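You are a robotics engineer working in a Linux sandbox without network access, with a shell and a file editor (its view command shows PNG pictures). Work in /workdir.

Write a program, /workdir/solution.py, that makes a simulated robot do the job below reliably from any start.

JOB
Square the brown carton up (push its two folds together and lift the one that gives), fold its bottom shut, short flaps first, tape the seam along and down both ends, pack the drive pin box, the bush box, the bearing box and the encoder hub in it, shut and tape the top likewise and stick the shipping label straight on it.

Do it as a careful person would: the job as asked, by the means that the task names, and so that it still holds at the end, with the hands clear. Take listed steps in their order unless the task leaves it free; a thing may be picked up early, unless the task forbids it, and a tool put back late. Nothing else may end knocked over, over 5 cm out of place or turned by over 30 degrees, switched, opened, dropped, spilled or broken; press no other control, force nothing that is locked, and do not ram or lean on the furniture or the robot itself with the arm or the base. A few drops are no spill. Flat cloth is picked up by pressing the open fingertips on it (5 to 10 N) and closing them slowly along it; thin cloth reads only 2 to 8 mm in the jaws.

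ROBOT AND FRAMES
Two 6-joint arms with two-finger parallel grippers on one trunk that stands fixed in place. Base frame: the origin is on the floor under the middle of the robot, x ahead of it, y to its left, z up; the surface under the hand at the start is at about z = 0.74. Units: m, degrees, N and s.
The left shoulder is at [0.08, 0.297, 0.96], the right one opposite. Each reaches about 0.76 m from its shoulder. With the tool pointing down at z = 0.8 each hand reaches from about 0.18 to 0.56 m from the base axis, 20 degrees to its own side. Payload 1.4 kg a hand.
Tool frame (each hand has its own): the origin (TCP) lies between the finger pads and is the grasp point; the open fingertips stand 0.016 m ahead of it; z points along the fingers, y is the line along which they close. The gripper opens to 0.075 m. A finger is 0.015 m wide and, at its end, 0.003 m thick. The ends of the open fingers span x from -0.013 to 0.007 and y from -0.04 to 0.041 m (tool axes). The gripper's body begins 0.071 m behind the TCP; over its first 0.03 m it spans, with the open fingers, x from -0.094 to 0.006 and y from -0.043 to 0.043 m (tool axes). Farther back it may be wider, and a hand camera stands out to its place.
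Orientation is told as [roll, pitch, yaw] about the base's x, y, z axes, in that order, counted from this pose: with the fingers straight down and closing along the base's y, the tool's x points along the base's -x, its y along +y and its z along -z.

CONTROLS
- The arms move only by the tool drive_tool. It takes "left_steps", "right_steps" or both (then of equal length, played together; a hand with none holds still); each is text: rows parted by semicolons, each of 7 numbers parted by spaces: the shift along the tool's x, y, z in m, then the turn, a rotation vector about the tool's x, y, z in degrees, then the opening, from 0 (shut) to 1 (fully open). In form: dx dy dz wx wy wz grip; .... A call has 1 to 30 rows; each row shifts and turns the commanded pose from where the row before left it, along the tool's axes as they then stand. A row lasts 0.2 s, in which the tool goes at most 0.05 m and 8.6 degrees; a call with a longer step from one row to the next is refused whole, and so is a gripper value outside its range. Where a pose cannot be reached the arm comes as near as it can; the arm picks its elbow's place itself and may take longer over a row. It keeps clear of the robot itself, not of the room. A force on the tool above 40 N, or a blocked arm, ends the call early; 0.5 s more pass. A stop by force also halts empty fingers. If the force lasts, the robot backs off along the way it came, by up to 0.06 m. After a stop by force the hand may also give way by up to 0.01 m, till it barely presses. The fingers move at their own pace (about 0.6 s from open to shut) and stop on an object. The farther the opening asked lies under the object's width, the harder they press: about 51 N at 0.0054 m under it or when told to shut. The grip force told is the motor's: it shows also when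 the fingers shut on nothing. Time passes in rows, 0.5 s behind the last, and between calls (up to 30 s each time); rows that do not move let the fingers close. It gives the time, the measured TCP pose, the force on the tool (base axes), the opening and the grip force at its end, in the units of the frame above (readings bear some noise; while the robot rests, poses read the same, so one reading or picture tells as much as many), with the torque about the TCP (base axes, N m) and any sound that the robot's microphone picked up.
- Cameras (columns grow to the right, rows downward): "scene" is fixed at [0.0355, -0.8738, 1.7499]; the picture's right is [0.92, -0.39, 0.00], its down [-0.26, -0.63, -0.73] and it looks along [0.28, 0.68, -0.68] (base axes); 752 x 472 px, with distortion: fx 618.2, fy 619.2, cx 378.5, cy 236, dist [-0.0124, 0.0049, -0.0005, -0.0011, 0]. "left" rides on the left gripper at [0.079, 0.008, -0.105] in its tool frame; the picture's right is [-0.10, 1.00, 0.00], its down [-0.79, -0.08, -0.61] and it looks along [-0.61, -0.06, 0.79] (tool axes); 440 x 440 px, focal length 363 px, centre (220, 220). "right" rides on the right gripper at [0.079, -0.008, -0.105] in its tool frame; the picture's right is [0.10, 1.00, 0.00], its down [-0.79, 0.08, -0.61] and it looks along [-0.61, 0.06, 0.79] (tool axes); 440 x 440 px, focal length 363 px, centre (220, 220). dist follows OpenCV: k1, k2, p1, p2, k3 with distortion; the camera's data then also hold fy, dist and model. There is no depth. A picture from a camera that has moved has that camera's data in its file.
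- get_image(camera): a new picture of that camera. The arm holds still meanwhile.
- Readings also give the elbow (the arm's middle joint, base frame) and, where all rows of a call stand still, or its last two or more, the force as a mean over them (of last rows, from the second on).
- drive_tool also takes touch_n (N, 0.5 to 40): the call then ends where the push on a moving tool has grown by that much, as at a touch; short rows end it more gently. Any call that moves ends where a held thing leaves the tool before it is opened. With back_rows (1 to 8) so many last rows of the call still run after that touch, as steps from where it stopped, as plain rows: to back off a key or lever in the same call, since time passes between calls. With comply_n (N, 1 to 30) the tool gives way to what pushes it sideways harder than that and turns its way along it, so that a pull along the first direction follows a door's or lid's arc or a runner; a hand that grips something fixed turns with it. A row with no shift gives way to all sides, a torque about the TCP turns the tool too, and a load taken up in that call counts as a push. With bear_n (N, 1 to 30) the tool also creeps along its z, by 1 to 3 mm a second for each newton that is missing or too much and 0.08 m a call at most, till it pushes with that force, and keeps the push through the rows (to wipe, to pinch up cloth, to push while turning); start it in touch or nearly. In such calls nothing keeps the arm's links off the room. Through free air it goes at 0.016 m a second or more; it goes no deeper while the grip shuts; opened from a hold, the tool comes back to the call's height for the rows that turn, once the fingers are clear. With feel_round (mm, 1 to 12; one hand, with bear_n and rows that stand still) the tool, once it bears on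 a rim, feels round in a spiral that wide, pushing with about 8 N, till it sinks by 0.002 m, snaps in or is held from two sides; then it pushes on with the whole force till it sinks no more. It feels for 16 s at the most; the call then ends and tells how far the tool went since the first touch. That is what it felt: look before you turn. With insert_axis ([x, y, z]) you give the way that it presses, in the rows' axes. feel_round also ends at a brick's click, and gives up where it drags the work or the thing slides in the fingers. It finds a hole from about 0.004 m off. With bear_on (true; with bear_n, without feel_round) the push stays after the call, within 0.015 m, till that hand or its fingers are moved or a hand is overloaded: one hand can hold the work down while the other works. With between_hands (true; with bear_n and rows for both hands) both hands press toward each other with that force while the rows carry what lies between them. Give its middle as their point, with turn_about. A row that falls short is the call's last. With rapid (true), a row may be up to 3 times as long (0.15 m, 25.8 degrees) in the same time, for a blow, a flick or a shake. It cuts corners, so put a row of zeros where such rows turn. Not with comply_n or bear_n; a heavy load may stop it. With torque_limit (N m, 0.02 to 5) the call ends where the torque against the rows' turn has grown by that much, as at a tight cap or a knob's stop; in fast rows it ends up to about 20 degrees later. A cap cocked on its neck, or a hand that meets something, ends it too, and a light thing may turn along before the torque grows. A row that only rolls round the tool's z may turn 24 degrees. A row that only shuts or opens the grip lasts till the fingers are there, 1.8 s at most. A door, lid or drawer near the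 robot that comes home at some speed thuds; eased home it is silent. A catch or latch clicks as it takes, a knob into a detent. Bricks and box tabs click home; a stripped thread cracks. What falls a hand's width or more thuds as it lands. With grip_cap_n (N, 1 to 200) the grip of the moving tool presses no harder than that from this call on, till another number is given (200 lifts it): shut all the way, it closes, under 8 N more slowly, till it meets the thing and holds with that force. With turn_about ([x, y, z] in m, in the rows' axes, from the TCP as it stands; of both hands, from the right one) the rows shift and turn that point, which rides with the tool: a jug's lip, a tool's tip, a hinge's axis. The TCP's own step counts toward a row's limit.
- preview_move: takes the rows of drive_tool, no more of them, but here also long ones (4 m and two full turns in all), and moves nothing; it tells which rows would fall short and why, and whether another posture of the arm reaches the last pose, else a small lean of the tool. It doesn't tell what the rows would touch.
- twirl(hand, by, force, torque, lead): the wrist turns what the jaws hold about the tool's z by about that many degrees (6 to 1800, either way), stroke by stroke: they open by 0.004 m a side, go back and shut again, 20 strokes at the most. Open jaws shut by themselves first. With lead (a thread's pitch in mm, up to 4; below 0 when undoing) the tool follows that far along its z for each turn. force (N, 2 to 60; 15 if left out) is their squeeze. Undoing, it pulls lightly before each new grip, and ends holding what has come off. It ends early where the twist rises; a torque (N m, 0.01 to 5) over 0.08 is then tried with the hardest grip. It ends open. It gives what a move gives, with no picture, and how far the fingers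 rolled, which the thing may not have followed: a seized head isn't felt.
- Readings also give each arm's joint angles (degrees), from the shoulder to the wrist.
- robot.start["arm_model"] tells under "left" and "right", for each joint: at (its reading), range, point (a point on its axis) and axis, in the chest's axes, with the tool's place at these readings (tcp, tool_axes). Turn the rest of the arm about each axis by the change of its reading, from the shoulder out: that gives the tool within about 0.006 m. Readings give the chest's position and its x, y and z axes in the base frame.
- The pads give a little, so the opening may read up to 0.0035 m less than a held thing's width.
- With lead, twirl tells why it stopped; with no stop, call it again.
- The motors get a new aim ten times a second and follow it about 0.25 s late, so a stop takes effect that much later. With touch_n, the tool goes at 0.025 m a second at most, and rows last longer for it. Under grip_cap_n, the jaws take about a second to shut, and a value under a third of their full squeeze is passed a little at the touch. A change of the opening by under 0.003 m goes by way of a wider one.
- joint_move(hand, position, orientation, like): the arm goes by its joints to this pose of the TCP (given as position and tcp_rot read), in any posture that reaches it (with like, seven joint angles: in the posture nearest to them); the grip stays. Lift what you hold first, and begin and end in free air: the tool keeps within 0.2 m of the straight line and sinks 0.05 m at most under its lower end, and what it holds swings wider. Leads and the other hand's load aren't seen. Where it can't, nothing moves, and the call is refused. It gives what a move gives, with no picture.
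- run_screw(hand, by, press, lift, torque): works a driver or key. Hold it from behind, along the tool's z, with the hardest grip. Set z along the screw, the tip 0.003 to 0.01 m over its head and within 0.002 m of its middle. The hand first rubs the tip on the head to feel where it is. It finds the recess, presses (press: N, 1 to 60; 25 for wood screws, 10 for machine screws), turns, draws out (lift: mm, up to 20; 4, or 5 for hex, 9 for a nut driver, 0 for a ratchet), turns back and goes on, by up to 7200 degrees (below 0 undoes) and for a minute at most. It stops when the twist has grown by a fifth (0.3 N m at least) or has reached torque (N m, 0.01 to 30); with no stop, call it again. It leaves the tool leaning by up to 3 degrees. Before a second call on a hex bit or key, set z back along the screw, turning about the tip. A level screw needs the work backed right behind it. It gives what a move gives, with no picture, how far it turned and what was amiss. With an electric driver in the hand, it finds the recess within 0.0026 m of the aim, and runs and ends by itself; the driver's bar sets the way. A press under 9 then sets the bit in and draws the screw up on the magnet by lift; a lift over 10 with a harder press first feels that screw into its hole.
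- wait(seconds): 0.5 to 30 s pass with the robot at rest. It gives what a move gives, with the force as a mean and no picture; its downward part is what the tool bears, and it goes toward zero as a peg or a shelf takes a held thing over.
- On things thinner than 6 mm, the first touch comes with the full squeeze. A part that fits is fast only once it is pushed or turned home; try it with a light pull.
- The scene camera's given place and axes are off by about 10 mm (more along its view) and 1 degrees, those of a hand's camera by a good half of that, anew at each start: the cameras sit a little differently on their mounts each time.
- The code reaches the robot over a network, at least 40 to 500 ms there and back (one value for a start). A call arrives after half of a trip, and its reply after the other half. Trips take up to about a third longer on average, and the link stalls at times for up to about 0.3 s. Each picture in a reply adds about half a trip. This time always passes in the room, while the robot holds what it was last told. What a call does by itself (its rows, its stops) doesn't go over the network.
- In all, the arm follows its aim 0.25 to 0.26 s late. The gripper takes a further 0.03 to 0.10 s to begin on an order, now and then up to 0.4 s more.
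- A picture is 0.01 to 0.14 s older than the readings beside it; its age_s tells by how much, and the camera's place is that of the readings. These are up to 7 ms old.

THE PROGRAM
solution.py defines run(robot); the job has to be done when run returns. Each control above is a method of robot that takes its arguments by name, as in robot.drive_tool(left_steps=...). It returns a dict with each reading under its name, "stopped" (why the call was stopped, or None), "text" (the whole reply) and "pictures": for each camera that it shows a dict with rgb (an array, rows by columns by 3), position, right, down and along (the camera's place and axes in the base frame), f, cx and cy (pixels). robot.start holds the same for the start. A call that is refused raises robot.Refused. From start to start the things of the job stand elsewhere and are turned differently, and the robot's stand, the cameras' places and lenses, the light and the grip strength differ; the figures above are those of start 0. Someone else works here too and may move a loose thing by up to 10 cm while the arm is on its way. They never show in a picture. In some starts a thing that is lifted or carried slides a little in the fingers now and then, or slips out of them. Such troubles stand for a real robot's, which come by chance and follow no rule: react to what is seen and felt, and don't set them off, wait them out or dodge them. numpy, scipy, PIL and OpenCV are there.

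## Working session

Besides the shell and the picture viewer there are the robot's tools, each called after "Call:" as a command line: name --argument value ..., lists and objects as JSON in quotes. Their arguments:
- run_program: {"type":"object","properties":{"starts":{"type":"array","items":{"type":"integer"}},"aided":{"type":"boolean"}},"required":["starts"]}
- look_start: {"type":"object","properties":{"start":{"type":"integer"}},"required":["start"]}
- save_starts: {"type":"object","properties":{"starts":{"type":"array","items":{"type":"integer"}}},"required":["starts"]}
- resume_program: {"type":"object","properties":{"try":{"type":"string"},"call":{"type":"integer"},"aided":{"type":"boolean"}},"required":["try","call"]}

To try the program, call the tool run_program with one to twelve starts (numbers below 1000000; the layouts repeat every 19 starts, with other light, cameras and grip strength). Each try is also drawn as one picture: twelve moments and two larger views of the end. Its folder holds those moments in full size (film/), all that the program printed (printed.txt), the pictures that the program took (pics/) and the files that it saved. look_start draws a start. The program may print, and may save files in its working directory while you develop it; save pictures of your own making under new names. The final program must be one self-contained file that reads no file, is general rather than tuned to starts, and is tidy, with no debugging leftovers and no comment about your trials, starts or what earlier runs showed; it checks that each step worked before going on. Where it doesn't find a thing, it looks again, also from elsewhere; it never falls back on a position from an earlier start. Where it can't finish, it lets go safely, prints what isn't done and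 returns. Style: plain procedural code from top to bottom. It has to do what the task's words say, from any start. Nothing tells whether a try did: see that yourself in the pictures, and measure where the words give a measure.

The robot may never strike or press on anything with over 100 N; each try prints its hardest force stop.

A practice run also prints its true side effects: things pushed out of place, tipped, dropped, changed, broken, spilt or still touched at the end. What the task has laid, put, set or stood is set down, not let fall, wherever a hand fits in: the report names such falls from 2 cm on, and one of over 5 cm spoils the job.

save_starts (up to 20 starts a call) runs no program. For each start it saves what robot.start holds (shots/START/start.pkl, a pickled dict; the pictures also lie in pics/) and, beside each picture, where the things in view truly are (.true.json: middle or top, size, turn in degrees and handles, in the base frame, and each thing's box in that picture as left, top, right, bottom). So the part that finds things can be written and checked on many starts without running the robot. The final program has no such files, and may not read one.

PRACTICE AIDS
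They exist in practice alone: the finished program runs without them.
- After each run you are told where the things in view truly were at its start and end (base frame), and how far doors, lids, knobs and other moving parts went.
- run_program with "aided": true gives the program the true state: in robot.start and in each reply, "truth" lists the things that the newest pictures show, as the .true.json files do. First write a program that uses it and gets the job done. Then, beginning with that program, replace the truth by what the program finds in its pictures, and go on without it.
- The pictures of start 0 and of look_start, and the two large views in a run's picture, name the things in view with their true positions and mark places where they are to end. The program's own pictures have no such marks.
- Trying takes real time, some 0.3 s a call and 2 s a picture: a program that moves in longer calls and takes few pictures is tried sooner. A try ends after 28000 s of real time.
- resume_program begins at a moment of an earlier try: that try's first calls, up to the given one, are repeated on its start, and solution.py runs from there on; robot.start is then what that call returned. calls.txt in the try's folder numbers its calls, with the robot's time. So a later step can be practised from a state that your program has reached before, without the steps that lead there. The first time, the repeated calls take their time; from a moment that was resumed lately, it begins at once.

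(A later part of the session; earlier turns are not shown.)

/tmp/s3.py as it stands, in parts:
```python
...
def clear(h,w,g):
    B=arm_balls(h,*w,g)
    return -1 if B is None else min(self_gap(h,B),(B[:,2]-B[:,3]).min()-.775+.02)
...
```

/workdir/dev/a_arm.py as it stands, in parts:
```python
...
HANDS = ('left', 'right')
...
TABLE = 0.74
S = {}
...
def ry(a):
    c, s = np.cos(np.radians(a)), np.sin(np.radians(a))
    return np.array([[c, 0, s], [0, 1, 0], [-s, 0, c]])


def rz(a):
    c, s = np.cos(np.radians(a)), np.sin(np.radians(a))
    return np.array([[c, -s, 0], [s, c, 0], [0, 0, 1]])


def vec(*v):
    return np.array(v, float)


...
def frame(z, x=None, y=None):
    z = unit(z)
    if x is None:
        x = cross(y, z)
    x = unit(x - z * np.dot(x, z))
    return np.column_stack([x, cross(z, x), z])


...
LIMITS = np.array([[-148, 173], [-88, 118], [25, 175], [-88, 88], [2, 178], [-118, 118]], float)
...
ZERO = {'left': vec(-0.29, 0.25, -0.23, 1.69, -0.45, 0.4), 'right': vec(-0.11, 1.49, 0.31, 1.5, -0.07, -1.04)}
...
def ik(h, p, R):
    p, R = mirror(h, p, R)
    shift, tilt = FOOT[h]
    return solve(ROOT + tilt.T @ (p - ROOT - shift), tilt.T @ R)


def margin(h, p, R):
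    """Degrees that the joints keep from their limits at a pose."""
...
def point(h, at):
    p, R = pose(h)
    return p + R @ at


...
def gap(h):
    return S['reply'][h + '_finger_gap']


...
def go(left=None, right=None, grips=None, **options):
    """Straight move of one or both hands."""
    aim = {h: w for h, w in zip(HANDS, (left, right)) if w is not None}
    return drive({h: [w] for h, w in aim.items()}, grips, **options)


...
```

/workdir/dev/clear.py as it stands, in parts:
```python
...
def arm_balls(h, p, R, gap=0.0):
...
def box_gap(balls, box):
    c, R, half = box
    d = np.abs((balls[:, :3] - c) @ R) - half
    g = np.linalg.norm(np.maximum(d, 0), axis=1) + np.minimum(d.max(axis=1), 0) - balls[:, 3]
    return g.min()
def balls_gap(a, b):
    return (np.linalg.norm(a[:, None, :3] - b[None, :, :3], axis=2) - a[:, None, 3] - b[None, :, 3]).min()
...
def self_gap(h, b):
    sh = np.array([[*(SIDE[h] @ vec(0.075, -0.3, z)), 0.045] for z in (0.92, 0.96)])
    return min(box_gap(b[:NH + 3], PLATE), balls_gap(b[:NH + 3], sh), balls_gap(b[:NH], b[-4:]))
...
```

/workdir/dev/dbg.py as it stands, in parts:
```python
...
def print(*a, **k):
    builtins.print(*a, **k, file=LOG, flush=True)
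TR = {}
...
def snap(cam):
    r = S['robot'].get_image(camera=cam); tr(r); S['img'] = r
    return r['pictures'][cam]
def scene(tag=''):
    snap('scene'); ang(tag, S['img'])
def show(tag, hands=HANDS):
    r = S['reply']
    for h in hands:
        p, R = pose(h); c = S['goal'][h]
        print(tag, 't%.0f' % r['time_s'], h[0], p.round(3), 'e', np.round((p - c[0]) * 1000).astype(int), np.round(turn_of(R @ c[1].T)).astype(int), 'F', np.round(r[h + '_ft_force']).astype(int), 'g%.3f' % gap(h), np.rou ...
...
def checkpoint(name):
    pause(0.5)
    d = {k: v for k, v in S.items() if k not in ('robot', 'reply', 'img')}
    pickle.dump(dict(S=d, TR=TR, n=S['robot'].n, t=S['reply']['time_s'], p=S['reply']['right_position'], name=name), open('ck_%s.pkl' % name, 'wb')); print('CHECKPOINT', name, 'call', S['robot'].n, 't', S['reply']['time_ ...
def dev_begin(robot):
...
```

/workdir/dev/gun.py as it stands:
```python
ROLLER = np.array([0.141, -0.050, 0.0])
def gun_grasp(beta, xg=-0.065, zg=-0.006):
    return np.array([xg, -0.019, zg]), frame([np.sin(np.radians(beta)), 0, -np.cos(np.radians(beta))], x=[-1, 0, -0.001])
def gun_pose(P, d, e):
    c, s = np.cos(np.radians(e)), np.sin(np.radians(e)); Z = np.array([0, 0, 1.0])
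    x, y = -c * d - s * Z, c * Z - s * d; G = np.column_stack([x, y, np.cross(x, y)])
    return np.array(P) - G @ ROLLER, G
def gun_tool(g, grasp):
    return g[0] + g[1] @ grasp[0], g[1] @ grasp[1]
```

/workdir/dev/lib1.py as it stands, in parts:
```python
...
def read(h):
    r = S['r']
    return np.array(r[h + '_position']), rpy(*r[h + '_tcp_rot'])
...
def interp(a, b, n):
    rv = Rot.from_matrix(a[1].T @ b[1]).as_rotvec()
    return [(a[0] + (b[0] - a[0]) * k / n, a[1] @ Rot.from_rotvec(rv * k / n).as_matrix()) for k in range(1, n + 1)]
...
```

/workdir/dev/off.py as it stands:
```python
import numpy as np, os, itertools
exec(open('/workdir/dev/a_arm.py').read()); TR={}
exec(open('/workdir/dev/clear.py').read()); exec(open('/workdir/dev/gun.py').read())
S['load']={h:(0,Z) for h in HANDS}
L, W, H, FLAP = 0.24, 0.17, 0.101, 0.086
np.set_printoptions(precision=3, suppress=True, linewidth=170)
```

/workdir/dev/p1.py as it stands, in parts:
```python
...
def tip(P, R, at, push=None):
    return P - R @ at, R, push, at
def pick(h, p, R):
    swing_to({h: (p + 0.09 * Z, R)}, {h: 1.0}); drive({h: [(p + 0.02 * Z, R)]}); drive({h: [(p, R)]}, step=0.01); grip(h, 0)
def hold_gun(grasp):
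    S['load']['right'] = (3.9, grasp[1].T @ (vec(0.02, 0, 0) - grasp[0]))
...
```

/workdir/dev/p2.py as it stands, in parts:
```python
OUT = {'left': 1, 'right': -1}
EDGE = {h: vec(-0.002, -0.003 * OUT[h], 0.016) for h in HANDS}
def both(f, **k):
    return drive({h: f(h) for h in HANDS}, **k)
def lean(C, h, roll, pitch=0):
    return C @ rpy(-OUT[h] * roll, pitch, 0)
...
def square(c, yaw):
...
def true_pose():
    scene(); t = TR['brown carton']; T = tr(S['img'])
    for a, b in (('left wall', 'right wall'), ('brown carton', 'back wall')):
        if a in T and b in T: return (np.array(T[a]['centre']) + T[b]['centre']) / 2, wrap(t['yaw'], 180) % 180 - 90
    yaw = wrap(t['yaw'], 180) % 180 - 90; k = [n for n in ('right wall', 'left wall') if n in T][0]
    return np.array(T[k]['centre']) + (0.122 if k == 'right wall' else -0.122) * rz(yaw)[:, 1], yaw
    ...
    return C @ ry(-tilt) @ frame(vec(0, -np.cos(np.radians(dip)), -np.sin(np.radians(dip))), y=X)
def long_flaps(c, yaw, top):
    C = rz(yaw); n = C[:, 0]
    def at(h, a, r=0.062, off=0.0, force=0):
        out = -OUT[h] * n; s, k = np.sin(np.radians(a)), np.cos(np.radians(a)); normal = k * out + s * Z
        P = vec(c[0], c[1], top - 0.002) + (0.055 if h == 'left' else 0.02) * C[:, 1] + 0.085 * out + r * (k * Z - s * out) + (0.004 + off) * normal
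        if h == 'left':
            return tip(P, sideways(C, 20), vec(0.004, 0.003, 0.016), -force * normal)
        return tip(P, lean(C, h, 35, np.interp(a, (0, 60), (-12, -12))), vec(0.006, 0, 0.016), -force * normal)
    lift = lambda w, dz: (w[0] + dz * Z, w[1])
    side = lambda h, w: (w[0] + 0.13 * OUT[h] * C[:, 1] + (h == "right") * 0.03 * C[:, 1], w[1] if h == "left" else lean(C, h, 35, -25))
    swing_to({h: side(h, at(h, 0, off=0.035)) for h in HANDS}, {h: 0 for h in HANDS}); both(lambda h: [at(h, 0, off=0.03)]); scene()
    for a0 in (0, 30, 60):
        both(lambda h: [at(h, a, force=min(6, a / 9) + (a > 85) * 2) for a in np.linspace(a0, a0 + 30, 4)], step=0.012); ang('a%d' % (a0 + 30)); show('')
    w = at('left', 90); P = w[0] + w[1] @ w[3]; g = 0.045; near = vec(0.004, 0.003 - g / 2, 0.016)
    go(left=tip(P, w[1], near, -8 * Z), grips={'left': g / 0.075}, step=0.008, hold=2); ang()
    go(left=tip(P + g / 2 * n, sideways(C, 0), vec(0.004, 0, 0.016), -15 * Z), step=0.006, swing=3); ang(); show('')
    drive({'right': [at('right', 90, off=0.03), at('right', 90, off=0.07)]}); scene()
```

```bash
cd /workdir; cat > dev/p3.py <<'E'
DIP = 36
def across(C, a, dip=DIP):
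    return C @ ry(a) @ frame(vec(0, -np.cos(np.radians(dip)), -np.sin(np.radians(dip))), y=X)
def clamp(h, c, yaw, a=0.0, off=0.0, force=0):
    C = rz(yaw); out = OUT[h] * C[:, 1]
    if h == 'left':
        return tip(c + (0.124 + off) * out, across(C, a), vec(-0.01, 0, 0.016), -force * out)
    return tip(c + (0.124 + off) * out, lean(C, h, 30, -30), EDGE[h], -force * out)
def tip_over(c0, yaw0, c1, yaw1, sign=1):
    swing_to({h: clamp(h, c0 + 0.05 * Z, yaw0, -45 * sign, 0.05)[:2] for h in HANDS}, {'left': 1, 'right': 0})
    both(lambda h: [clamp(h, c0, yaw0, -45 * sign, 0.025)])
    both(lambda h: [clamp(h, c0, yaw0, -45 * sign, 0, 8)], step=0.01); ang('clamped'); show('')
    high = lambda t: vec(*(c0 + (c1 - c0) * t)[:2], TABLE + 0.175)
    both(lambda h: [clamp(h, high(t), yaw0 + (yaw1 - yaw0) * t, (90 * t - 45) * sign, 0, 8) for t in np.linspace(0, 1, 10)], step=0.02, swing=5); scene('turned')
    both(lambda h: [clamp(h, c1 - 0.002 * Z, yaw1, 45 * sign, 0, 8)], step=0.01)
    both(lambda h: [clamp(h, c1, yaw1, 45 * sign, 0.03)], step=0.012)
PAR = dict(sl=(-15, 0), sr=(-35, -25), r0=(30, 25))
def short_flaps(c, yaw, top):
    C = rz(yaw)
    def at(h, a, r=0.062, off=0.0, force=0, g=0.075):
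        out = OUT[h] * C[:, 1]; s, k = np.sin(np.radians(a)), np.cos(np.radians(a)); normal = k * out + s * Z
        P = vec(c[0], c[1], top - 0.004) + 0.12 * out + r * (k * Z - s * out) + (0.004 + off) * normal
        return tip(P, lean(C, h, np.interp(a, (0, 90), (PAR['r0'][h == 'right'], 20)), np.interp(a, (0, 90), PAR['s' + h[0]])), vec(-0.002, -OUT[h] * (g / 2 + 0.003 * (a < 100)), 0.016), -force * normal)
    both(lambda h: [at(h, -20, off=0.01)], grips={h: 1 for h in HANDS})
    both(lambda h: [at(h, a, force=min(6, a / 10)) for a in np.linspace(0, 120, 13)] + [at(h, 135, 0.055, force=6)], step=0.012); ang('135')
    for a, g in ((150, 0.045), (160, 0.032), (163, 0.026)):
        both(lambda h: [at(h, a, 0.05, g=g, force=2)], grips={h: g / 0.075 for h in HANDS}, step=0.006, hold=1)
    scene('pinch')
    both(lambda h: [at(h, 135, 0.05)], grips={h: 1 for h in HANDS}, step=0.008)
    both(lambda h: [at(h, 100), at(h, 60), at(h, 0, 0.075, 0.02)], step=0.025); ang()
E
cat > dev/scan.py <<'E'
exec(open('/workdir/dev/off.py').read())
for f in ('p1','p2','p3'): exec(open('/workdir/dev/%s.py'%f).read())
REC={}
def note(k,v): REC[k]=min(REC.get(k,999),v)
def drive(paths,grips=None,**k):
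    S['grip'].update(grips or {})
    for i in range(len(list(paths.values())[0])):
        B={}
        for h in paths:
            S['goal'][h]=paths[h][i][:2]; m=margin(h,*paths[h][i][:2])
            q=ik(h,*paths[h][i][:2])
            if m<REC.get(h[0],999): REC['_'+h[0]]='-' if q is None else int(np.argmin(np.minimum(q-ZERO[h]-LIMITS[:,0],LIMITS[:,1]-q+ZERO[h])))+1
            note(h[0],m)
        for h in HANDS:
            if h in S['goal']: B[h]=arm_balls(h,*S['goal'][h],.075*S['grip'][h])
        for h in paths:
            if B[h] is not None: note('self',1000*self_gap(h,B[h]))
        if len(B)==2 and all(b is not None for b in B.values()): note('arms',1000*balls_gap(B['left'],B['right']))
    return True
def swing_to(aims,grips=None): return drive({h:[w] for h,w in aims.items()},grips)
def nop(*a,**k): pass
ang=show=scene=snap=pause=checkpoint=grip=nop
span=lambda:0
def test(f,*a):
    REC.clear(); S['goal']={}; S['grip']={'left':0,'right':0}; f(*a)
    return 'l%3.0f(%s) r%3.0f(%s) s%3.0f a%3.0f'%(REC.get('l',0),REC.get('_l'),REC.get('r',0),REC.get('_r'),REC.get('self',0),REC.get('arms',0))
E
cat > /tmp/s4.py <<'E'
exec(open('/workdir/dev/scan.py').read())
for xy in [(.35,-.22),(.37,-.18),(.40,-.17),(.40,-.2),(.42,-.17)]:
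  for yaw in (30,):
    bl=[];br=[]
    for top in (.928,.841):
      res={'l':[],'r':[]}
      for p0,p1,r0 in itertools.product((-45,-30,-15,0),(-30,-15,0,15),(20,30,40)):
        PAR.update(sl=(p0,p1),sr=(p0,p1),r0=(r0,r0)); test(short_flaps,vec(*xy,0),yaw,top)
        for h in 'lr': res[h].append((round(REC[h]),REC['_'+h],p0,p1,r0))
      print(xy,yaw,top,max(res['l']),max(res['r']))
E
OMP_NUM_THREADS=1 timeout 550 python3 /tmp/s4.py
```

```text
(0.35, -0.22) 30 0.928 (32, 6, 0, 0, 40) (17, 4, -45, -15, 20)
(0.35, -0.22) 30 0.841 (32, 6, 0, 15, 20) (36, 4, -45, -15, 20)
(0.37, -0.18) 30 0.928 (37, 6, 0, 15, 30) (26, 4, -45, -30, 20)
(0.37, -0.18) 30 0.841 (37, 6, 0, 15, 30) (41, 5, -45, -30, 20)
(0.4, -0.17) 30 0.928 (40, 6, 0, -15, 40) (27, 4, -45, -30, 20)
(0.4, -0.17) 30 0.841 (41, 6, 0, 15, 20) (42, 5, -45, -30, 20)
(0.4, -0.2) 30 0.928 (38, 6, 0, -15, 40) (21, 4, -45, -30, 20)
(0.4, -0.2) 30 0.841 (38, 6, 0, 15, 30) (39, 4, -45, -30, 20)
(0.42, -0.17) 30 0.928 (43, 6, 0, -30, 40) (25, 4, -45, -30, 20)
(0.42, -0.17) 30 0.841 (43, 6, 0, 15, 20) (42, 5, -45, -30, 20)
```

```bash
cd /workdir; cat > /tmp/s.py <<'E'
exec(open('/workdir/dev/off.py').read())
from multiprocessing import Pool
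S['load']={'left':(0,Z),'right':(3.9,Z)}
b = gun_grasp(20, -0.055); b = (b[0], b[1] @ rz(180)); S['b']=b
def job(a):
    yaw,top=a
    rng=np.random.default_rng(0); C=rz(yaw); d=C[:,1]; n=C[:,0]; cases=[]; info=[]
    for c in [(.36,-.22),(.40,-.18),(.42,-.2)]:
        o=vec(*c,top); RB=[]; mr=99; sg=1
        for s,z,e in [(-.03,.014,75),(.04,.014,58),(.11,.014,42),(.136,0.005,40),(.136,-.055,38)]:
            w=gun_tool(gun_pose(o+s*d+z*Z,d,e),b); mr=min(mr,margin('right',*w))
            RB.append(arm_balls('right',*w,.022)); sg=min(sg,self_gap('right',RB[-1]))
        for s,z,e in [(-.17,-.055,82),(-.136,-.055,82),(-.136,0.01,82)]:
            w=gun_tool(gun_pose(o+s*d+z*Z,d,e),b); mr=min(mr,margin('right',*w)); sg=min(sg,self_gap('right',arm_balls('right',*w,.022)))
        cases.append((o,np.vstack(RB))); info.append('mr %.0f self %.3f'%(mr,sg))
    def score(x):
        u,s,az,el,ro=x
        if abs(u)>.066 or abs(s)>.09 or el<25: return -1
        z=rz(az)@vec(np.cos(np.radians(el)),0,-np.sin(np.radians(el)))
        R=C@frame(z,x=-rz(az)@vec(np.sin(np.radians(el)),0,np.cos(np.radians(el))))@rz(ro); v=1
        for o,RB in cases:
            p=o+u*n+s*d-R@vec(0,0,.016)+.003*Z
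            m=margin('left',p,R)
            if m<10: return -.5+m/1000
            B=arm_balls('left',p,R); k=np.r_[8:14,16:30,38:44,46:len(B)]
            v=min(v,balls_gap(B[k],RB), 3*box_gap(B[k],(o-.05*Z,C,vec(.089,.124,.05)))+.04, (B[:,2]-B[:,3]).min()-.82+.04)
        return v
    res=[]
    for k in range(1200):
        x=vec(.065,rng.uniform(-.09,.09),rng.uniform(-170,-60),rng.uniform(25,80),rng.uniform(-120,120)); res.append((score(x),x))
    res.sort(key=lambda r:-r[0]); out=[]
    for v,x in res[:3]:
        for k in range(200):
            y=x+rng.normal(size=5)*vec(.0,.01,5,4,8)*rng.random(); w=score(y)
            if w>v: v,x=w,y
        out.append((round(float(v),3),round(float(x[1]),3),*x[2:].round().tolist()))
    return a,info,out
with Pool(2) as P:
    for r in P.map(job,[(y,t) for y in (28,36) for t in (.928,.841)]): print(*r)
E
OMP_NUM_THREADS=1 timeout 550 python3 /tmp/s.py
```

```text
(28, 0.928) ['mr 18 self 0.076', 'mr 23 self 0.086', 'mr 26 self 0.096'] [(0.032, 0.09, -126.0, 26.0, -25.0), (0.032, 0.088, -124.0, 26.0, -40.0), (0.032, 0.089, -127.0, 26.0, -26.0)]
(28, 0.841) ['mr 18 self -0.010', 'mr 22 self 0.025', 'mr 25 self 0.045'] [(0.049, 0.084, -126.0, 27.0, -48.0), (0.046, 0.082, -127.0, 32.0, -31.0), (0.05, 0.089, -126.0, 27.0, -55.0)]
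(36, 0.928) ['mr 19 self 0.076', 'mr 25 self 0.080', 'mr 29 self 0.086'] [(0.057, 0.083, -136.0, 28.0, -65.0), (0.056, 0.081, -133.0, 27.0, -55.0), (0.058, 0.082, -136.0, 26.0, -68.0)]
(36, 0.841) ['mr 19 self -0.011', 'mr 25 self 0.007', 'mr 28 self 0.027'] [(0.06, 0.085, -142.0, 26.0, -80.0), (0.06, 0.085, -142.0, 28.0, -81.0), (0.059, 0.084, -140.0, 26.0, -78.0)]
```

```bash
cd /workdir; python3 - <<'E'
s=open('dev/p3.py').read()
s=s.replace("PAR = dict(sl=(-15, 0), sr=(-35, -25), r0=(30, 25))","PAR = dict(sl=(-10, -10), sr=(-42, -22), r0=(30, 22))")
s=s.replace("top - 0.004) + 0.12 * out + r","top - 0.004) - 0.012 * C[:, 0] + 0.12 * out + r")
s+='''def long_flaps(c, yaw, top):
    C = rz(yaw); n, d = C[:, 0], C[:, 1]
    def at(h, a, r=0.06, off=0.0, force=0):
        out = OUT[h] * n; s, k = np.sin(np.radians(a)), np.cos(np.radians(a)); normal = k * out + s * Z
        P = vec(c[0], c[1], top - 0.002) + (0.05 if h == 'left' else 0.025) * d + 0.085 * out + r * (k * Z - s * out) + (0.004 + off) * normal
        if h == 'left':
            return tip(P, across(C, 20, 45), vec(0.004, -0.003, 0.016), -force * normal)
        return tip(P, lean(C, h, 25, -35), vec(-0.008, 0, 0.016), -force * normal)
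    shifted = lambda w, v: (w[0] + v, w[1])
    both(lambda h: [shifted(at(h, 0, off=0.04), 0.17 * OUT[h] * d - 0.05 * (h == 'left') * d)], grips={h: 0 for h in HANDS}); both(lambda h: [at(h, 0, off=0.04)]); scene()
    both(lambda h: [at(h, a, force=min(6, a / 9) + (a > 85) * 2) for a in np.linspace(0, 90, 10)], step=0.012); scene('a90'); show('')
    w = at('left', 90); P = w[0] + w[1] @ w[3]; g = 0.042
    go(left=tip(P, w[1], vec(0.004, g / 2 - 0.003, 0.016), -8 * Z), grips={'left': g / 0.075}, step=0.008, hold=2)
    go(left=tip(P - g / 2 * n, across(C, 0, 45), vec(0.004, 0, 0.016), -15 * Z), step=0.006, swing=3)
    drive({'right': [at('right', 90, off=0.03), shifted(at('right', 90, off=0.07), -0.08 * d)]}); scene('held')
def take_gun():
    b = gun_grasp(20, -0.055); b = (b[0], b[1] @ rz(180)); S['b'] = b
    p, R = gun_tool(S['gun'], b); swing_to({'right': (p + 0.25 * Z, R)}); pick('right', p, R); hold_gun(b)
    go(right=(p + 0.04 * Z, R), step=0.015); go(right=(p + 0.2 * Z, R))
def tape(c, yaw, top):
    C = rz(yaw); n, d = C[:, 0], C[:, 1]; o = vec(c[0], c[1], top); b = S['b']; at = b[1].T @ (ROLLER - b[0])
    def Wp(s, z, e, along=0.0, down=0.0):
        return (*gun_tool(gun_pose(o + s * d + z * Z, d, e), b), along * d - down * Z, at)
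    def roller(): return (point('right', at) - o) @ C
    def say(tag):
        print(tag, 't%.0f' % S['reply']['time_s'], 'roller', (roller() * 1000).round(), 'gap', gap('right'))
    def roll(ws, step=0.008): drive({'right': [Wp(*w) for w in ws]}, step=step, swing=3)
    swing_to({'right': Wp(-0.2, -0.02, 86)[:2]}); go(right=Wp(-0.155, -0.06, 86), step=0.02); say('near')
    roll([(-0.136, -0.06, 86, 6)], 0.006); say('press')
    roll([(-0.136, -0.015, 86, 6), (-0.136, -0.004, 86, 4)]); say('up')
    roll([(-0.134, 0.004, 86, 3, 2), (-0.128, 0.011, 86, 1.5, 5), (-0.115, 0.014, 84, 0, 7)], 0.006); say('corner')
    roll([(-0.04, 0.014, 78, 0, 8)], 0.01); say('top'); scene()
    p, R = S['goal']['left']; Rh = C @ frame(rz(-130) @ vec(np.cos(0.5), 0, -np.sin(0.5)), x=-Z) @ rz(-55); P = o + 0.065 * n + 0.085 * d; k = vec(0.003, 0, 0.016)
    go(left=(p + 0.025 * Z, R), step=0.015); go(left=tip(P + 0.03 * Z, Rh, k), grips={'left': 0}); go(left=tip(P + 0.003 * Z, Rh, k, -12 * Z), step=0.01); scene('hold'); show('', ['left'])
    roll([(s, 0.014, np.interp(s, (-0.04, 0.1), (78, 42)), 0, 7) for s in np.linspace(-0.02, 0.1, 7)], 0.01); say('far'); checkpoint('far')
    far_end(Wp, roller, roll, say)
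def far_end(Wp, roller, roll, say):
    roll([(0.116, 0.014, 41, 0, 4), (0.124, 0.013, 40, 0, 2)]); say('edge'); s = 0.132
    for _ in range(6):
        roll([(s, 0.009, 40, 0, 0.8)], 0.004); say('over')
        if roller()[2] < 0.006: break
        s += 0.004
    s += 0.004
    roll([(s + 0.002, -0.002, 39), (s + 0.002, -0.014, 38)], 0.005); say('below')
    roll([(s, -0.016, 38, -2)], 0.006); say('touch'); s = roller()[1]
    roll([(s, -0.016, 38, -5)], 0.006); say('press')
    roll([(s, -0.055, 38, -5)], 0.006); say('down'); scene(); roll([(s, -0.055, 40, -1)], 0.01)
    for e in (50, 58, 66):
        roll([(s + 0.0004 * (e - 50), -0.055, e, -1)], 0.006); say('e%d' % e)
    scene(); roll([(s + 0.03, -0.05, 60)], 0.01); roll([(s + 0.06, 0.04, 75)], 0.015); say('away'); scene()
'''
open('dev/p3.py','w').write(s)
E
cat > dev/f8.py <<'E'
def run(robot):
    ck = dev_begin(robot); top = TABLE + 0.188; S['obst'] = {}; dry = 'runs_dry' in os.getcwd()
    spot, Y1 = vec(0.39, -0.19, 0), 31
    get = (lambda: (spot, Y1)) if dry else true_pose
    if ck == 'parked':
        t = TR['brown carton']; c = square(t['centre'], t['yaw'] + 90); yaw = t['yaw'] + 90
        if not dry: c, yaw = true_pose()
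        print(c, yaw); tip_over(vec(c[0], c[1], TABLE + 0.089), yaw, spot + (TABLE + 0.137) * Z, Y1); checkpoint('tipped'); ck = 'tipped'
    if ck == 'tipped':
        c, yaw = get(); print(c, yaw); short_flaps(c, yaw, top); checkpoint('short'); ck = 'short'
    if ck == 'short':
        c, yaw = get(); print(c, yaw); long_flaps(c, yaw, top); checkpoint('long')
        if TR['front bottom flap']['now'] < 70 and not dry: return
        take_gun(); ck = 'gun'; checkpoint('gun')
    c, yaw = get(); print(c, yaw); tape(c, yaw, top)
E
ls runs/02[2-5]*/ck*; ./mk.sh dev/a_arm.py dev/dbg.py dev/clear.py dev/gun.py dev/p1.py dev/p2.py dev/p3.py dev/f8.py; ./D 16 runs/022_start16/ck_parked.pkl
```

```text
runs/022_start16/ck_parked.pkl
runs/022_start16/ck_square.pkl
runs/025_start16/ck_short.pkl
runs/025_start16/ck_square.pkl
runs/025_start16/ck_tipped.pkl
dry ok t=160
MARGIN right [ 0.345 -0.394  0.993] [-33.528  16.688  88.847  88.126  50.289 -76.708]
HIT call 36 {'arms': -7}
MARGIN right [ 0.312 -0.664  1.013] [-68.34   47.174  37.432  99.344  72.028  81.254]
MARGIN right [ 0.314 -0.669  0.994] [-68.421  47.048  42.278  94.649  72.034  81.169]
```

```bash
cd /workdir; python3 - <<'E'
s=open('dev/p3.py').read()
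s=s.replace("""both(lambda h: [shifted(at(h, 0, off=0.04), 0.17 * OUT[h] * d - 0.05 * (h == 'left') * d)], grips""","""go(shifted(at('left', 0, off=0.04), 0.11 * d), (at('right', 0, off=0.04)[0] - 0.185 * d, lean(C, 'right', 20, -48)), grips""")
s=s.replace("swing_to({'right': (p + 0.25 * Z, R)})","swing_to({'right': (p + 0.17 * Z, R)})").replace("go(right=(p + 0.2 * Z, R))","go(right=(p + 0.17 * Z, R))")
open('dev/p3.py','w').write(s)
E
./mk.sh dev/a_arm.py dev/dbg.py dev/clear.py dev/gun.py dev/p1.py dev/p2.py dev/p3.py dev/f8.py; ./D 16 runs/022_start16/ck_parked.pkl
```

```text
dry ok t=159
HIT call 36 {'arms': -7}
```

Call:
resume_program --try "022_start16" --call 12 --aided true

```text
start 16: the program ran to its end; ended at 99 s after 42 calls; force stops 1, the hardest at 42 N; side effects: spares carton is still touched; spares carton left is still touched; spares carton back bottom is still touched; picture: runs/032_start16/film.png
truly, at the start (base frame, m): brown carton middle [0.375, -0.115, 0.742], turned -90.0 degrees; drive pin box middle [0.316, 0.285, 0.755], turned 128.0 degrees; brown carton inside top [0.33, -0.115, 0.828], turned -90.0 degrees; bush box middle [0.241, 0.154, 0.755], turned -159.0 degrees; bearing box middle [0.274, 0.041, 0.75], turned -92.0 degrees; encoder hub middle [0.36, 0.08, 0.753], turned -90.0 degrees; shipping label middle [0.49, 0.13, 0.815], turned -90.0 degrees; brown carton front bottom flap middle [0.281, -0.115, 0.742], turned to 0.0 degrees (shut 90.0, open 0.0); brown carton left bottom flap middle [0.285, -0.08, 0.749], turned to 0.0 degrees (shut 90.0, open 0.0); brown carton left wall middle [0.375, -0.08, 0.749], turned to 2.0 degrees (shut 90.0, open 0.0); brown carton back bottom flap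 middle [0.281, -0.285, 0.752], turned to 0.0 degrees (shut 90.0, open 0.0); brown carton back wall middle [0.375, -0.285, 0.752], turned to 178.0 degrees (shut 90.0, open 0.0); brown carton left top flap middle [0.465, -0.08, 0.749], turned to 0.0 degrees (shut 90.0, open 0.0); brown carton front top flap middle [0.469, -0.115, 0.742], turned to 0.0 degrees (shut 90.0, open 0.0); label feeder middle [0.516, 0.13, 0.777], turned -90.0 degrees; brown carton right bottom flap middle [0.285, -0.32, 0.745], turned to -0.0 degrees (shut 90.0, open 0.0)
truly, at the end (base frame, m): brown carton middle [0.245, -0.302, 0.876], turned -45.0 degrees; drive pin box middle [0.316, 0.285, 0.755], turned 128.0 degrees; bush box middle [0.241, 0.154, 0.755], turned -159.0 degrees; bearing box middle [0.274, 0.041, 0.75], turned -92.0 degrees; encoder hub middle [0.36, 0.08, 0.753], turned -90.0 degrees; shipping label middle [0.49, 0.13, 0.815], turned -90.0 degrees; brown carton back wall middle [0.365, -0.176, 0.877], turned to 88.7 degrees (shut 90.0, open 0.0); brown carton back bottom flap middle [0.358, -0.184, 0.969], turned to 14.7 degrees (shut 90.0, open 0.0); brown carton right bottom flap middle [0.36, -0.295, 0.925], turned to 88.1 degrees (shut 90.0, open 0.0); brown carton left bottom flap middle [0.25, -0.183, 0.923], turned to 90.9 degrees (shut 90.0, open 0.0); brown carton front bottom flap middle [0.267, -0.281, 0.958], turned to 43.7 degrees (shut 90.0, open 0.0); brown carton left wall middle [0.219, -0.153, 0.876], turned to 91.3 degrees (shut 90.0, open 0.0); brown carton right wall middle [0.392, -0.325, 0.877], turned to 91.3 degrees (shut 90.0, open 0.0); brown carton left top flap middle [0.219, -0.153, 0.786], turned to 0.0 degrees (shut 90.0, open 0.0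); brown carton right top flap middle [0.392, -0.325, 0.787], turned to -0.0 degrees (shut 90.0, open 0.0); brown carton front top flap middle [0.247, -0.301, 0.783], turned to 2.4 degrees (shut 90.0, open 0.0)
truly, parts that move: brown carton front bottom flap turns from 90 (shut) to 0 (open) degrees: 0 at the start, -1.5 to 89.6 on the way, 43.7 at the end; brown carton left bottom flap turns from 90 (shut) to 0 (open) degrees: 0 at the start, 0 to 161.4 on the way, 90.9 at the end; brown carton left wall turns from 90 (shut) to 0 (open) degrees: 2 at the start, 2 to 135 on the way, 91.3 at the end; brown carton back bottom flap turns from 90 (shut) to 0 (open) degrees: 0 at the start, -0.5 to 14.7 on the way, 14.7 at the end; brown carton back wall turns from 90 (shut) to 0 (open) degrees: 178 at the start, 45 to 178 on the way, 88.7 at the end; brown carton left top flap turns from 90 (shut) to 0 (open) degrees: 0 at the start, 0 to 0 on the way, 0 at the end; brown carton front top flap turns from 90 (shut) to 0 (open) degrees: 0 at the start, 0 to 8.2 on the way, 2.4 at the end; brown carton right bottom flap turns from 90 (shut) to 0 (open) degrees: -0 at the start, -0 to 152.4 on the way, 88.1 at the end
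```

```bash
cd /workdir; ./L 150 | sed 's/bot.lrfb.//'; CROP=220,40,560,380 ./M 5 0.7 '1,20p' scene
```

```text
RESUME ../022_start16/ck_parked.pkl 0.04 16.2
    pop wall 10  0,0,0,0 top 0,?,?,? ([0.38, -0.15, 0.742], -90.0, 0)
    0.403 0.402 wall 16  0,0,0,0 top 0,?,?,0 ([0.381, -0.149, 0.757], -89.0, 7)
    0.166 wall 135  0,0,0,0 top 0,?,?,0 ([0.376, -0.217, 0.824], -90.0, 44)
     wall 76  0,0,1,0 top 0,0,?,0 ([0.378, -0.224, 0.742], -89.0, 1)
[ 0.378 -0.244  0.827] 1.0
  >> call 26 stopped in row 2 (right hand): the force on the tool passed its limit at 42 N (the readings are from after the stop); the commanded pose 
    clamped wall 94  1,0,1,0 top 0,0,?,0 ([0.391, -0.244, 0.742], -91.0, 0)
 t51 l [ 0.379 -0.101  0.843] e [ 5  0 13] [-2 -2  0] F [-3 19 11] g0.075 [ 54  34 130 -54  82 -55]
 t51 r [ 0.368 -0.369  0.848] e [-4 10  9] [ 3 -1  0] F [ -2 -15   5] g0.000 [-31  18 122  33  46 -36]
    turned wall 92  1,0,1,0 top 0,0,?,0 ([0.304, -0.24, 0.901], -59.0, 88)
CHECKPOINT tipped call 33 t 64.2
     wall 88  1,0,1,0 top 0,0,?,0 ([0.297, -0.233, 0.876], -59.0, 90)
[ 0.373 -0.192  0.876] 31.0
    135 wall 88  161,126,-2,-0 top 0,0,2,? ([0.296, -0.233, 0.876], -59.0, 90)
    pinch wall 87  158,152,-1,? top 0,0,1,? ([0.293, -0.225, 0.876], -60.0, 90)
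     wall 88  97,97,-1,-0 top 0,0,?,? ([0.295, -0.229, 0.876], -60.0, 90)
CHECKPOINT short call 43 t 82.0
     wall 88  97,97,-1,-0 top 0,0,?,? ([0.295, -0.229, 0.876], -60.0, 90)
[ 0.372 -0.189  0.876] 30.0
     wall 88  97,97,-1,-0 top ?,?,1,0 ([0.295, -0.229, 0.876], -60.0, 90)
    a90 wall 88  95,94,90,8 top 0,?,8,? ([0.27, -0.262, 0.876], -53.0, 90)
 t92 l [ 0.379 -0.111  0.939] e [ 8 11 -3] [ 3 -1  1] F [ 1 10 15] g0.000 [46 28 88 20 68  3]
 t92 r [ 0.309 -0.196  0.946] e [-20  -3   8] [ 0  6 -1] F [-2 -2  6] g0.000 [  4  -9 125  46  53 -25]
    held wall 91  91,88,44,15 top 0,0,2,? ([0.246, -0.302, 0.876], -45.0, 90)
CHECKPOINT long call 54 t 98.9
```

View /workdir/v/a.png

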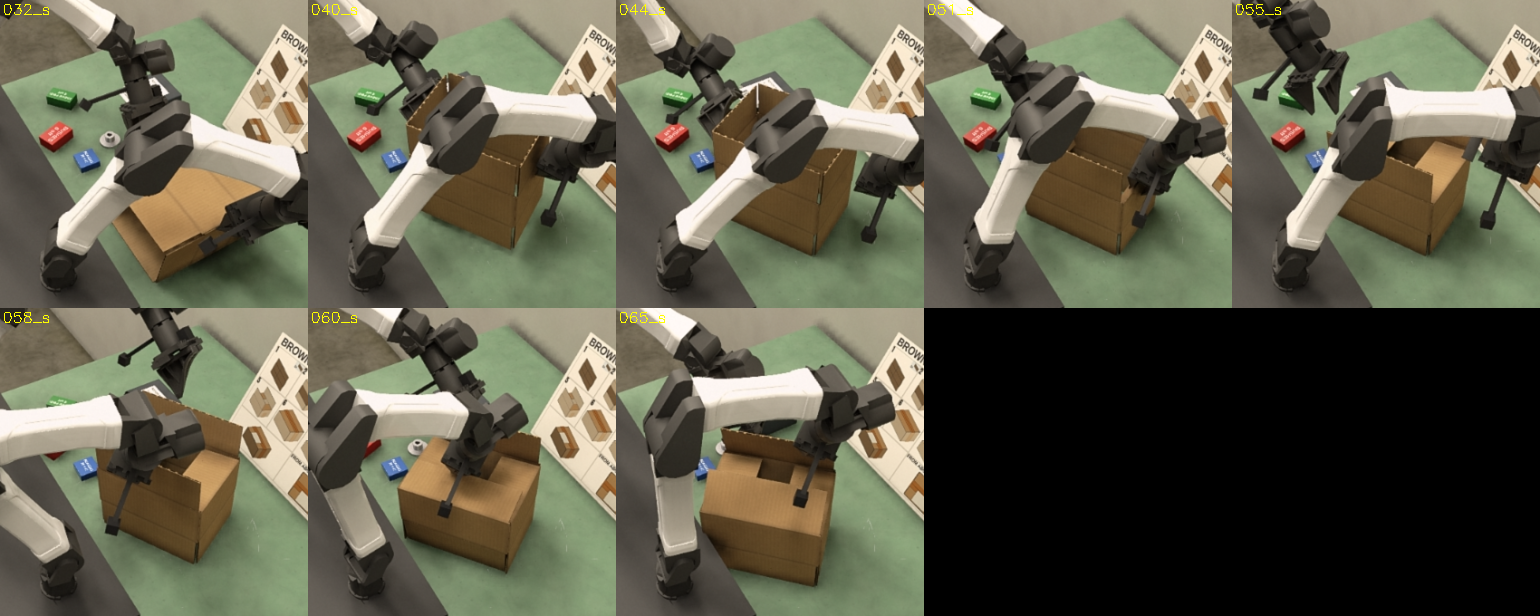

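```bash
cd /workdir; python3 - <<'E'
s=open('dev/p3.py').read()
s=s.replace("""    both(lambda h: [at(h, a, force=min(6, a / 9) + (a > 85) * 2) for a in np.linspace(0, 90, 10)], step=0.012); scene('a90'); show('')
""","""    for a in (0, 10, 20, 30, 45, 60, 75, 90):
        both(lambda h: [at(h, a, force=min(6, a / 9) + (a > 85) * 2)], step=0.012); scene('a%d' % a); show('')
        if a in (10, 30): snap('left'); snap('right')
    return
""")
open('dev/p3x.py','w').write(s)
E
./mk.sh dev/a_arm.py dev/dbg.py dev/clear.py dev/gun.py dev/p1.py dev/p2.py dev/p3x.py dev/f8.py; sed -i "s/long_flaps(c, yaw, top); checkpoint('long')/long_flaps(c, yaw, top); return/" solution.py; ./D 16 runs/032_start16/ck_short.pkl
```

```text
dry ok t=20
```

Call:
resume_program --try "032_start16" --call 43 --aided true

```text
start 16: the program ran to its end; ended at 100 s after 24 calls; force stops 1, the hardest at 42 N; side effects: spares carton back is still touched; spares carton back bottom is still touched; spares carton front bottom is still touched; picture: runs/033_start16/film.png
truly, at the start (base frame, m): brown carton middle [0.375, -0.115, 0.742], turned -90.0 degrees; drive pin box middle [0.316, 0.285, 0.755], turned 128.0 degrees; brown carton inside top [0.33, -0.115, 0.828], turned -90.0 degrees; bush box middle [0.241, 0.154, 0.755], turned -159.0 degrees; bearing box middle [0.274, 0.041, 0.75], turned -92.0 degrees; encoder hub middle [0.36, 0.08, 0.753], turned -90.0 degrees; shipping label middle [0.49, 0.13, 0.815], turned -90.0 degrees; brown carton front bottom flap middle [0.281, -0.115, 0.742], turned to 0.0 degrees (shut 90.0, open 0.0); brown carton left bottom flap middle [0.285, -0.08, 0.749], turned to 0.0 degrees (shut 90.0, open 0.0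); brown carton left wall middle [0.375, -0.08, 0.749], turned to 2.0 degrees (shut 90.0, open 0.0); brown carton back bottom flap middle [0.281, -0.285, 0.752], turned to 0.0 degrees (shut 90.0, open 0.0); brown carton back wall middle [0.375, -0.285, 0.752], turned to 178.0 degrees (shut 90.0, open 0.0); brown carton left top flap middle [0.465, -0.08, 0.749], turned to 0.0 degrees (shut 90.0, open 0.0); brown carton front top flap middle [0.469, -0.115, 0.742], turned to 0.0 degrees (shut 90.0, open 0.0); label feeder middle [0.516, 0.13, 0.777], turned -90.0 degrees; brown carton right bottom flap middle [0.285, -0.32, 0.745], turned to -0.0 degrees (shut 90.0, open 0.0)
truly, at the end (base frame, m): brown carton middle [0.272, -0.268, 0.876], turned -51.0 degrees; brown carton inside top [0.339, -0.213, 0.921], turned -51.0 degrees; bush box middle [0.241, 0.154, 0.755], turned -159.0 degrees; bearing box middle [0.274, 0.041, 0.75], turned -92.0 degrees; encoder hub middle [0.36, 0.08, 0.753], turned -90.0 degrees; brown carton front bottom flap middle [0.306, -0.241, 0.927], turned to 90.0 degrees (shut 90.0, open 0.0); brown carton left bottom flap middle [0.291, -0.156, 0.922], turned to 90.9 degrees (shut 90.0, open 0.0); brown carton back bottom flap middle [0.408, -0.166, 0.97], turned to 5.5 degrees (shut 90.0, open 0.0); brown carton back wall middle [0.411, -0.164, 0.876], turned to 92.3 degrees (shut 90.0, open 0.0); brown carton right bottom flap middle [0.393, -0.276, 0.923], turned to 89.8 degrees (shut 90.0, open 0.0); brown carton left wall middle [0.264, -0.122, 0.876], turned to 87.7 degrees (shut 90.0, open 0.0); brown carton right wall middle [0.419, -0.31, 0.876], turned to 87.7 degrees (shut 90.0, open 0.0); brown carton back top flap middle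 [0.414, -0.161, 0.782], turned to -6.3 degrees (shut 90.0, open 0.0); brown carton front top flap middle [0.276, -0.265, 0.782], turned to 6.5 degrees (shut 90.0, open 0.0); brown carton left top flap middle [0.264, -0.122, 0.786], turned to 0.0 degrees (shut 90.0, open 0.0); brown carton right top flap middle [0.419, -0.31, 0.786], turned to -0.0 degrees (shut 90.0, open 0.0)
truly, parts that move: brown carton front bottom flap turns from 90 (shut) to 0 (open) degrees: 0 at the start, -1.5 to 90 on the way, 90 at the end; brown carton left bottom flap turns from 90 (shut) to 0 (open) degrees: 0 at the start, 0 to 161.4 on the way, 90.9 at the end; brown carton left wall turns from 90 (shut) to 0 (open) degrees: 2 at the start, 2 to 135 on the way, 87.7 at the end; brown carton back bottom flap turns from 90 (shut) to 0 (open) degrees: 0 at the start, -0.5 to 15.3 on the way, 5.5 at the end; brown carton back wall turns from 90 (shut) to 0 (open) degrees: 178 at the start, 45 to 178 on the way, 92.3 at the end; brown carton left top flap turns from 90 (shut) to 0 (open) degrees: 0 at the start, 0 to 0 on the way, 0 at the end; brown carton front top flap turns from 90 (shut) to 0 (open) degrees: 0 at the start, 0 to 6.5 on the way, 6.5 at the end; brown carton right bottom flap turns from 90 (shut) to 0 (open) degrees: -0 at the start, -0 to 152.4 on the way, 89.8 at the end
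```

```bash
cd /workdir; ./L 150 | sed 's/bot.lrfb.//'; CROP=250,40,530,320 ./M 5 0.7 '3,12p'
```

```text
RESUME ../032_start16/ck_short.pkl 0.01 82.0
     wall 88  97,97,-1,-0 top 0,0,?,? ([0.295, -0.229, 0.876], -60.0, 90)
[ 0.372 -0.189  0.876] 30.0
     wall 88  97,97,-1,-0 top ?,?,1,0 ([0.295, -0.229, 0.876], -60.0, 90)
    a0 wall 88  93,92,0,-0 top ?,?,1,0 ([0.295, -0.229, 0.876], -60.0, 90)
 t89 l [ 0.424 -0.088  0.99 ] e [-2  1 -8] [ 2  2 -2] F [ 4 -2  2] g0.000 [39 34 66 40 60 -4]
 t89 r [ 0.269 -0.218  1.011] e [-4  6 18] [4 2 0] F [-2 -1 -1] g0.000 [ -5 -20 119  66  47 -35]
    a10 wall 88  91,86,6,4 top 0,?,1,0 ([0.295, -0.231, 0.876], -60.0, 90)
 t90 l [ 0.419 -0.092  0.99 ] e [ 1  3 -8] [ 2  1 -1] F [5 0 0] g0.000 [40 33 69 37 62 -2]
 t90 r [ 0.275 -0.213  1.01 ] e [-7  6 17] [4 3 0] F [-4 -2 -1] g0.000 [ -3 -18 118  64  47 -33]
    a20 wall 88  91,87,12,8 top ?,0,1,0 ([0.295, -0.233, 0.876], -59.0, 90)
 t92 l [ 0.414 -0.096  0.989] e [ 5  4 -7] [ 2  0 -1] F [8 1 3] g0.000 [41 32 70 36 63 -2]
 t92 r [ 0.28  -0.209  1.007] e [-11   6  16] [3 4 0] F [-5 -3  0] g0.000 [ -1 -17 118  62  48 -31]
    a30 wall 88  91,87,20,13 top ?,0,2,-1 ([0.294, -0.235, 0.876], -59.0, 90)
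 t93 l [ 0.409 -0.099  0.987] e [ 9  6 -5] [ 2 -1  0] F [6 5 4] g0.000 [42 30 73 33 64 -1]
 t93 r [ 0.285 -0.204  1.003] e [-15   5  16] [3 5 0] F [-7 -4  0] g0.000 [  0 -15 118  61  48 -29]
    a45 wall 88  91,87,39,15 top 0,0,4,-4 ([0.29, -0.244, 0.876], -58.0, 90)
 t95 l [ 0.401 -0.107  0.981] e [12  4 -3] [ 1 -3  0] F [6 5 3] g0.000 [43 29 77 29 65  0]
 t95 r [ 0.296 -0.202  0.992] e [-15   1  13] [2 5 0] F [-4 -4  2] g0.000 [  1 -13 118  57  50 -28]
    a60 wall 88  91,87,59,10 top 0,0,4,-4 ([0.282, -0.254, 0.876], -55.0, 90)
 t97 l [ 0.393 -0.109  0.965] e [13  7 -6] [ 2 -3  0] F [8 3 4] g0.000 [45 28 82 25 67  1]
 t97 r [ 0.304 -0.199  0.978] e [-15  -2  12] [ 1  5 -1] F [-6 -4  4] g0.000 [  3 -11 119  53  51 -26]
    a75 wall 88  91,88,76,8 top 0,?,4,-4 ([0.277, -0.262, 0.876], -52.0, 90)
 t98 l [ 0.384 -0.11   0.951] e [10 10 -7] [ 3 -1  1] F [5 5 8] g0.000 [46 28 84 23 68  2]
 t98 r [ 0.309 -0.197  0.963] e [-17  -3  10] [ 0  5 -1] F [-4 -3  5] g0.000 [  3 -10 122  49  52 -25]
    a90 wall 88  91,90,90,6 top 0,?,6,-6 ([0.272, -0.268, 0.876], -51.0, 90)
 t100 l [ 0.374 -0.111  0.938] e [ 2 11 -4] [3 0 1] F [-1 10 16] g0.000 [46 28 88 21 68  3]
 t100 r [ 0.311 -0.197  0.945] e [-17  -4   8] [-1  5 -1] F [-2 -3  5] g0.000 [  4  -9 124  45  54 -24]
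```

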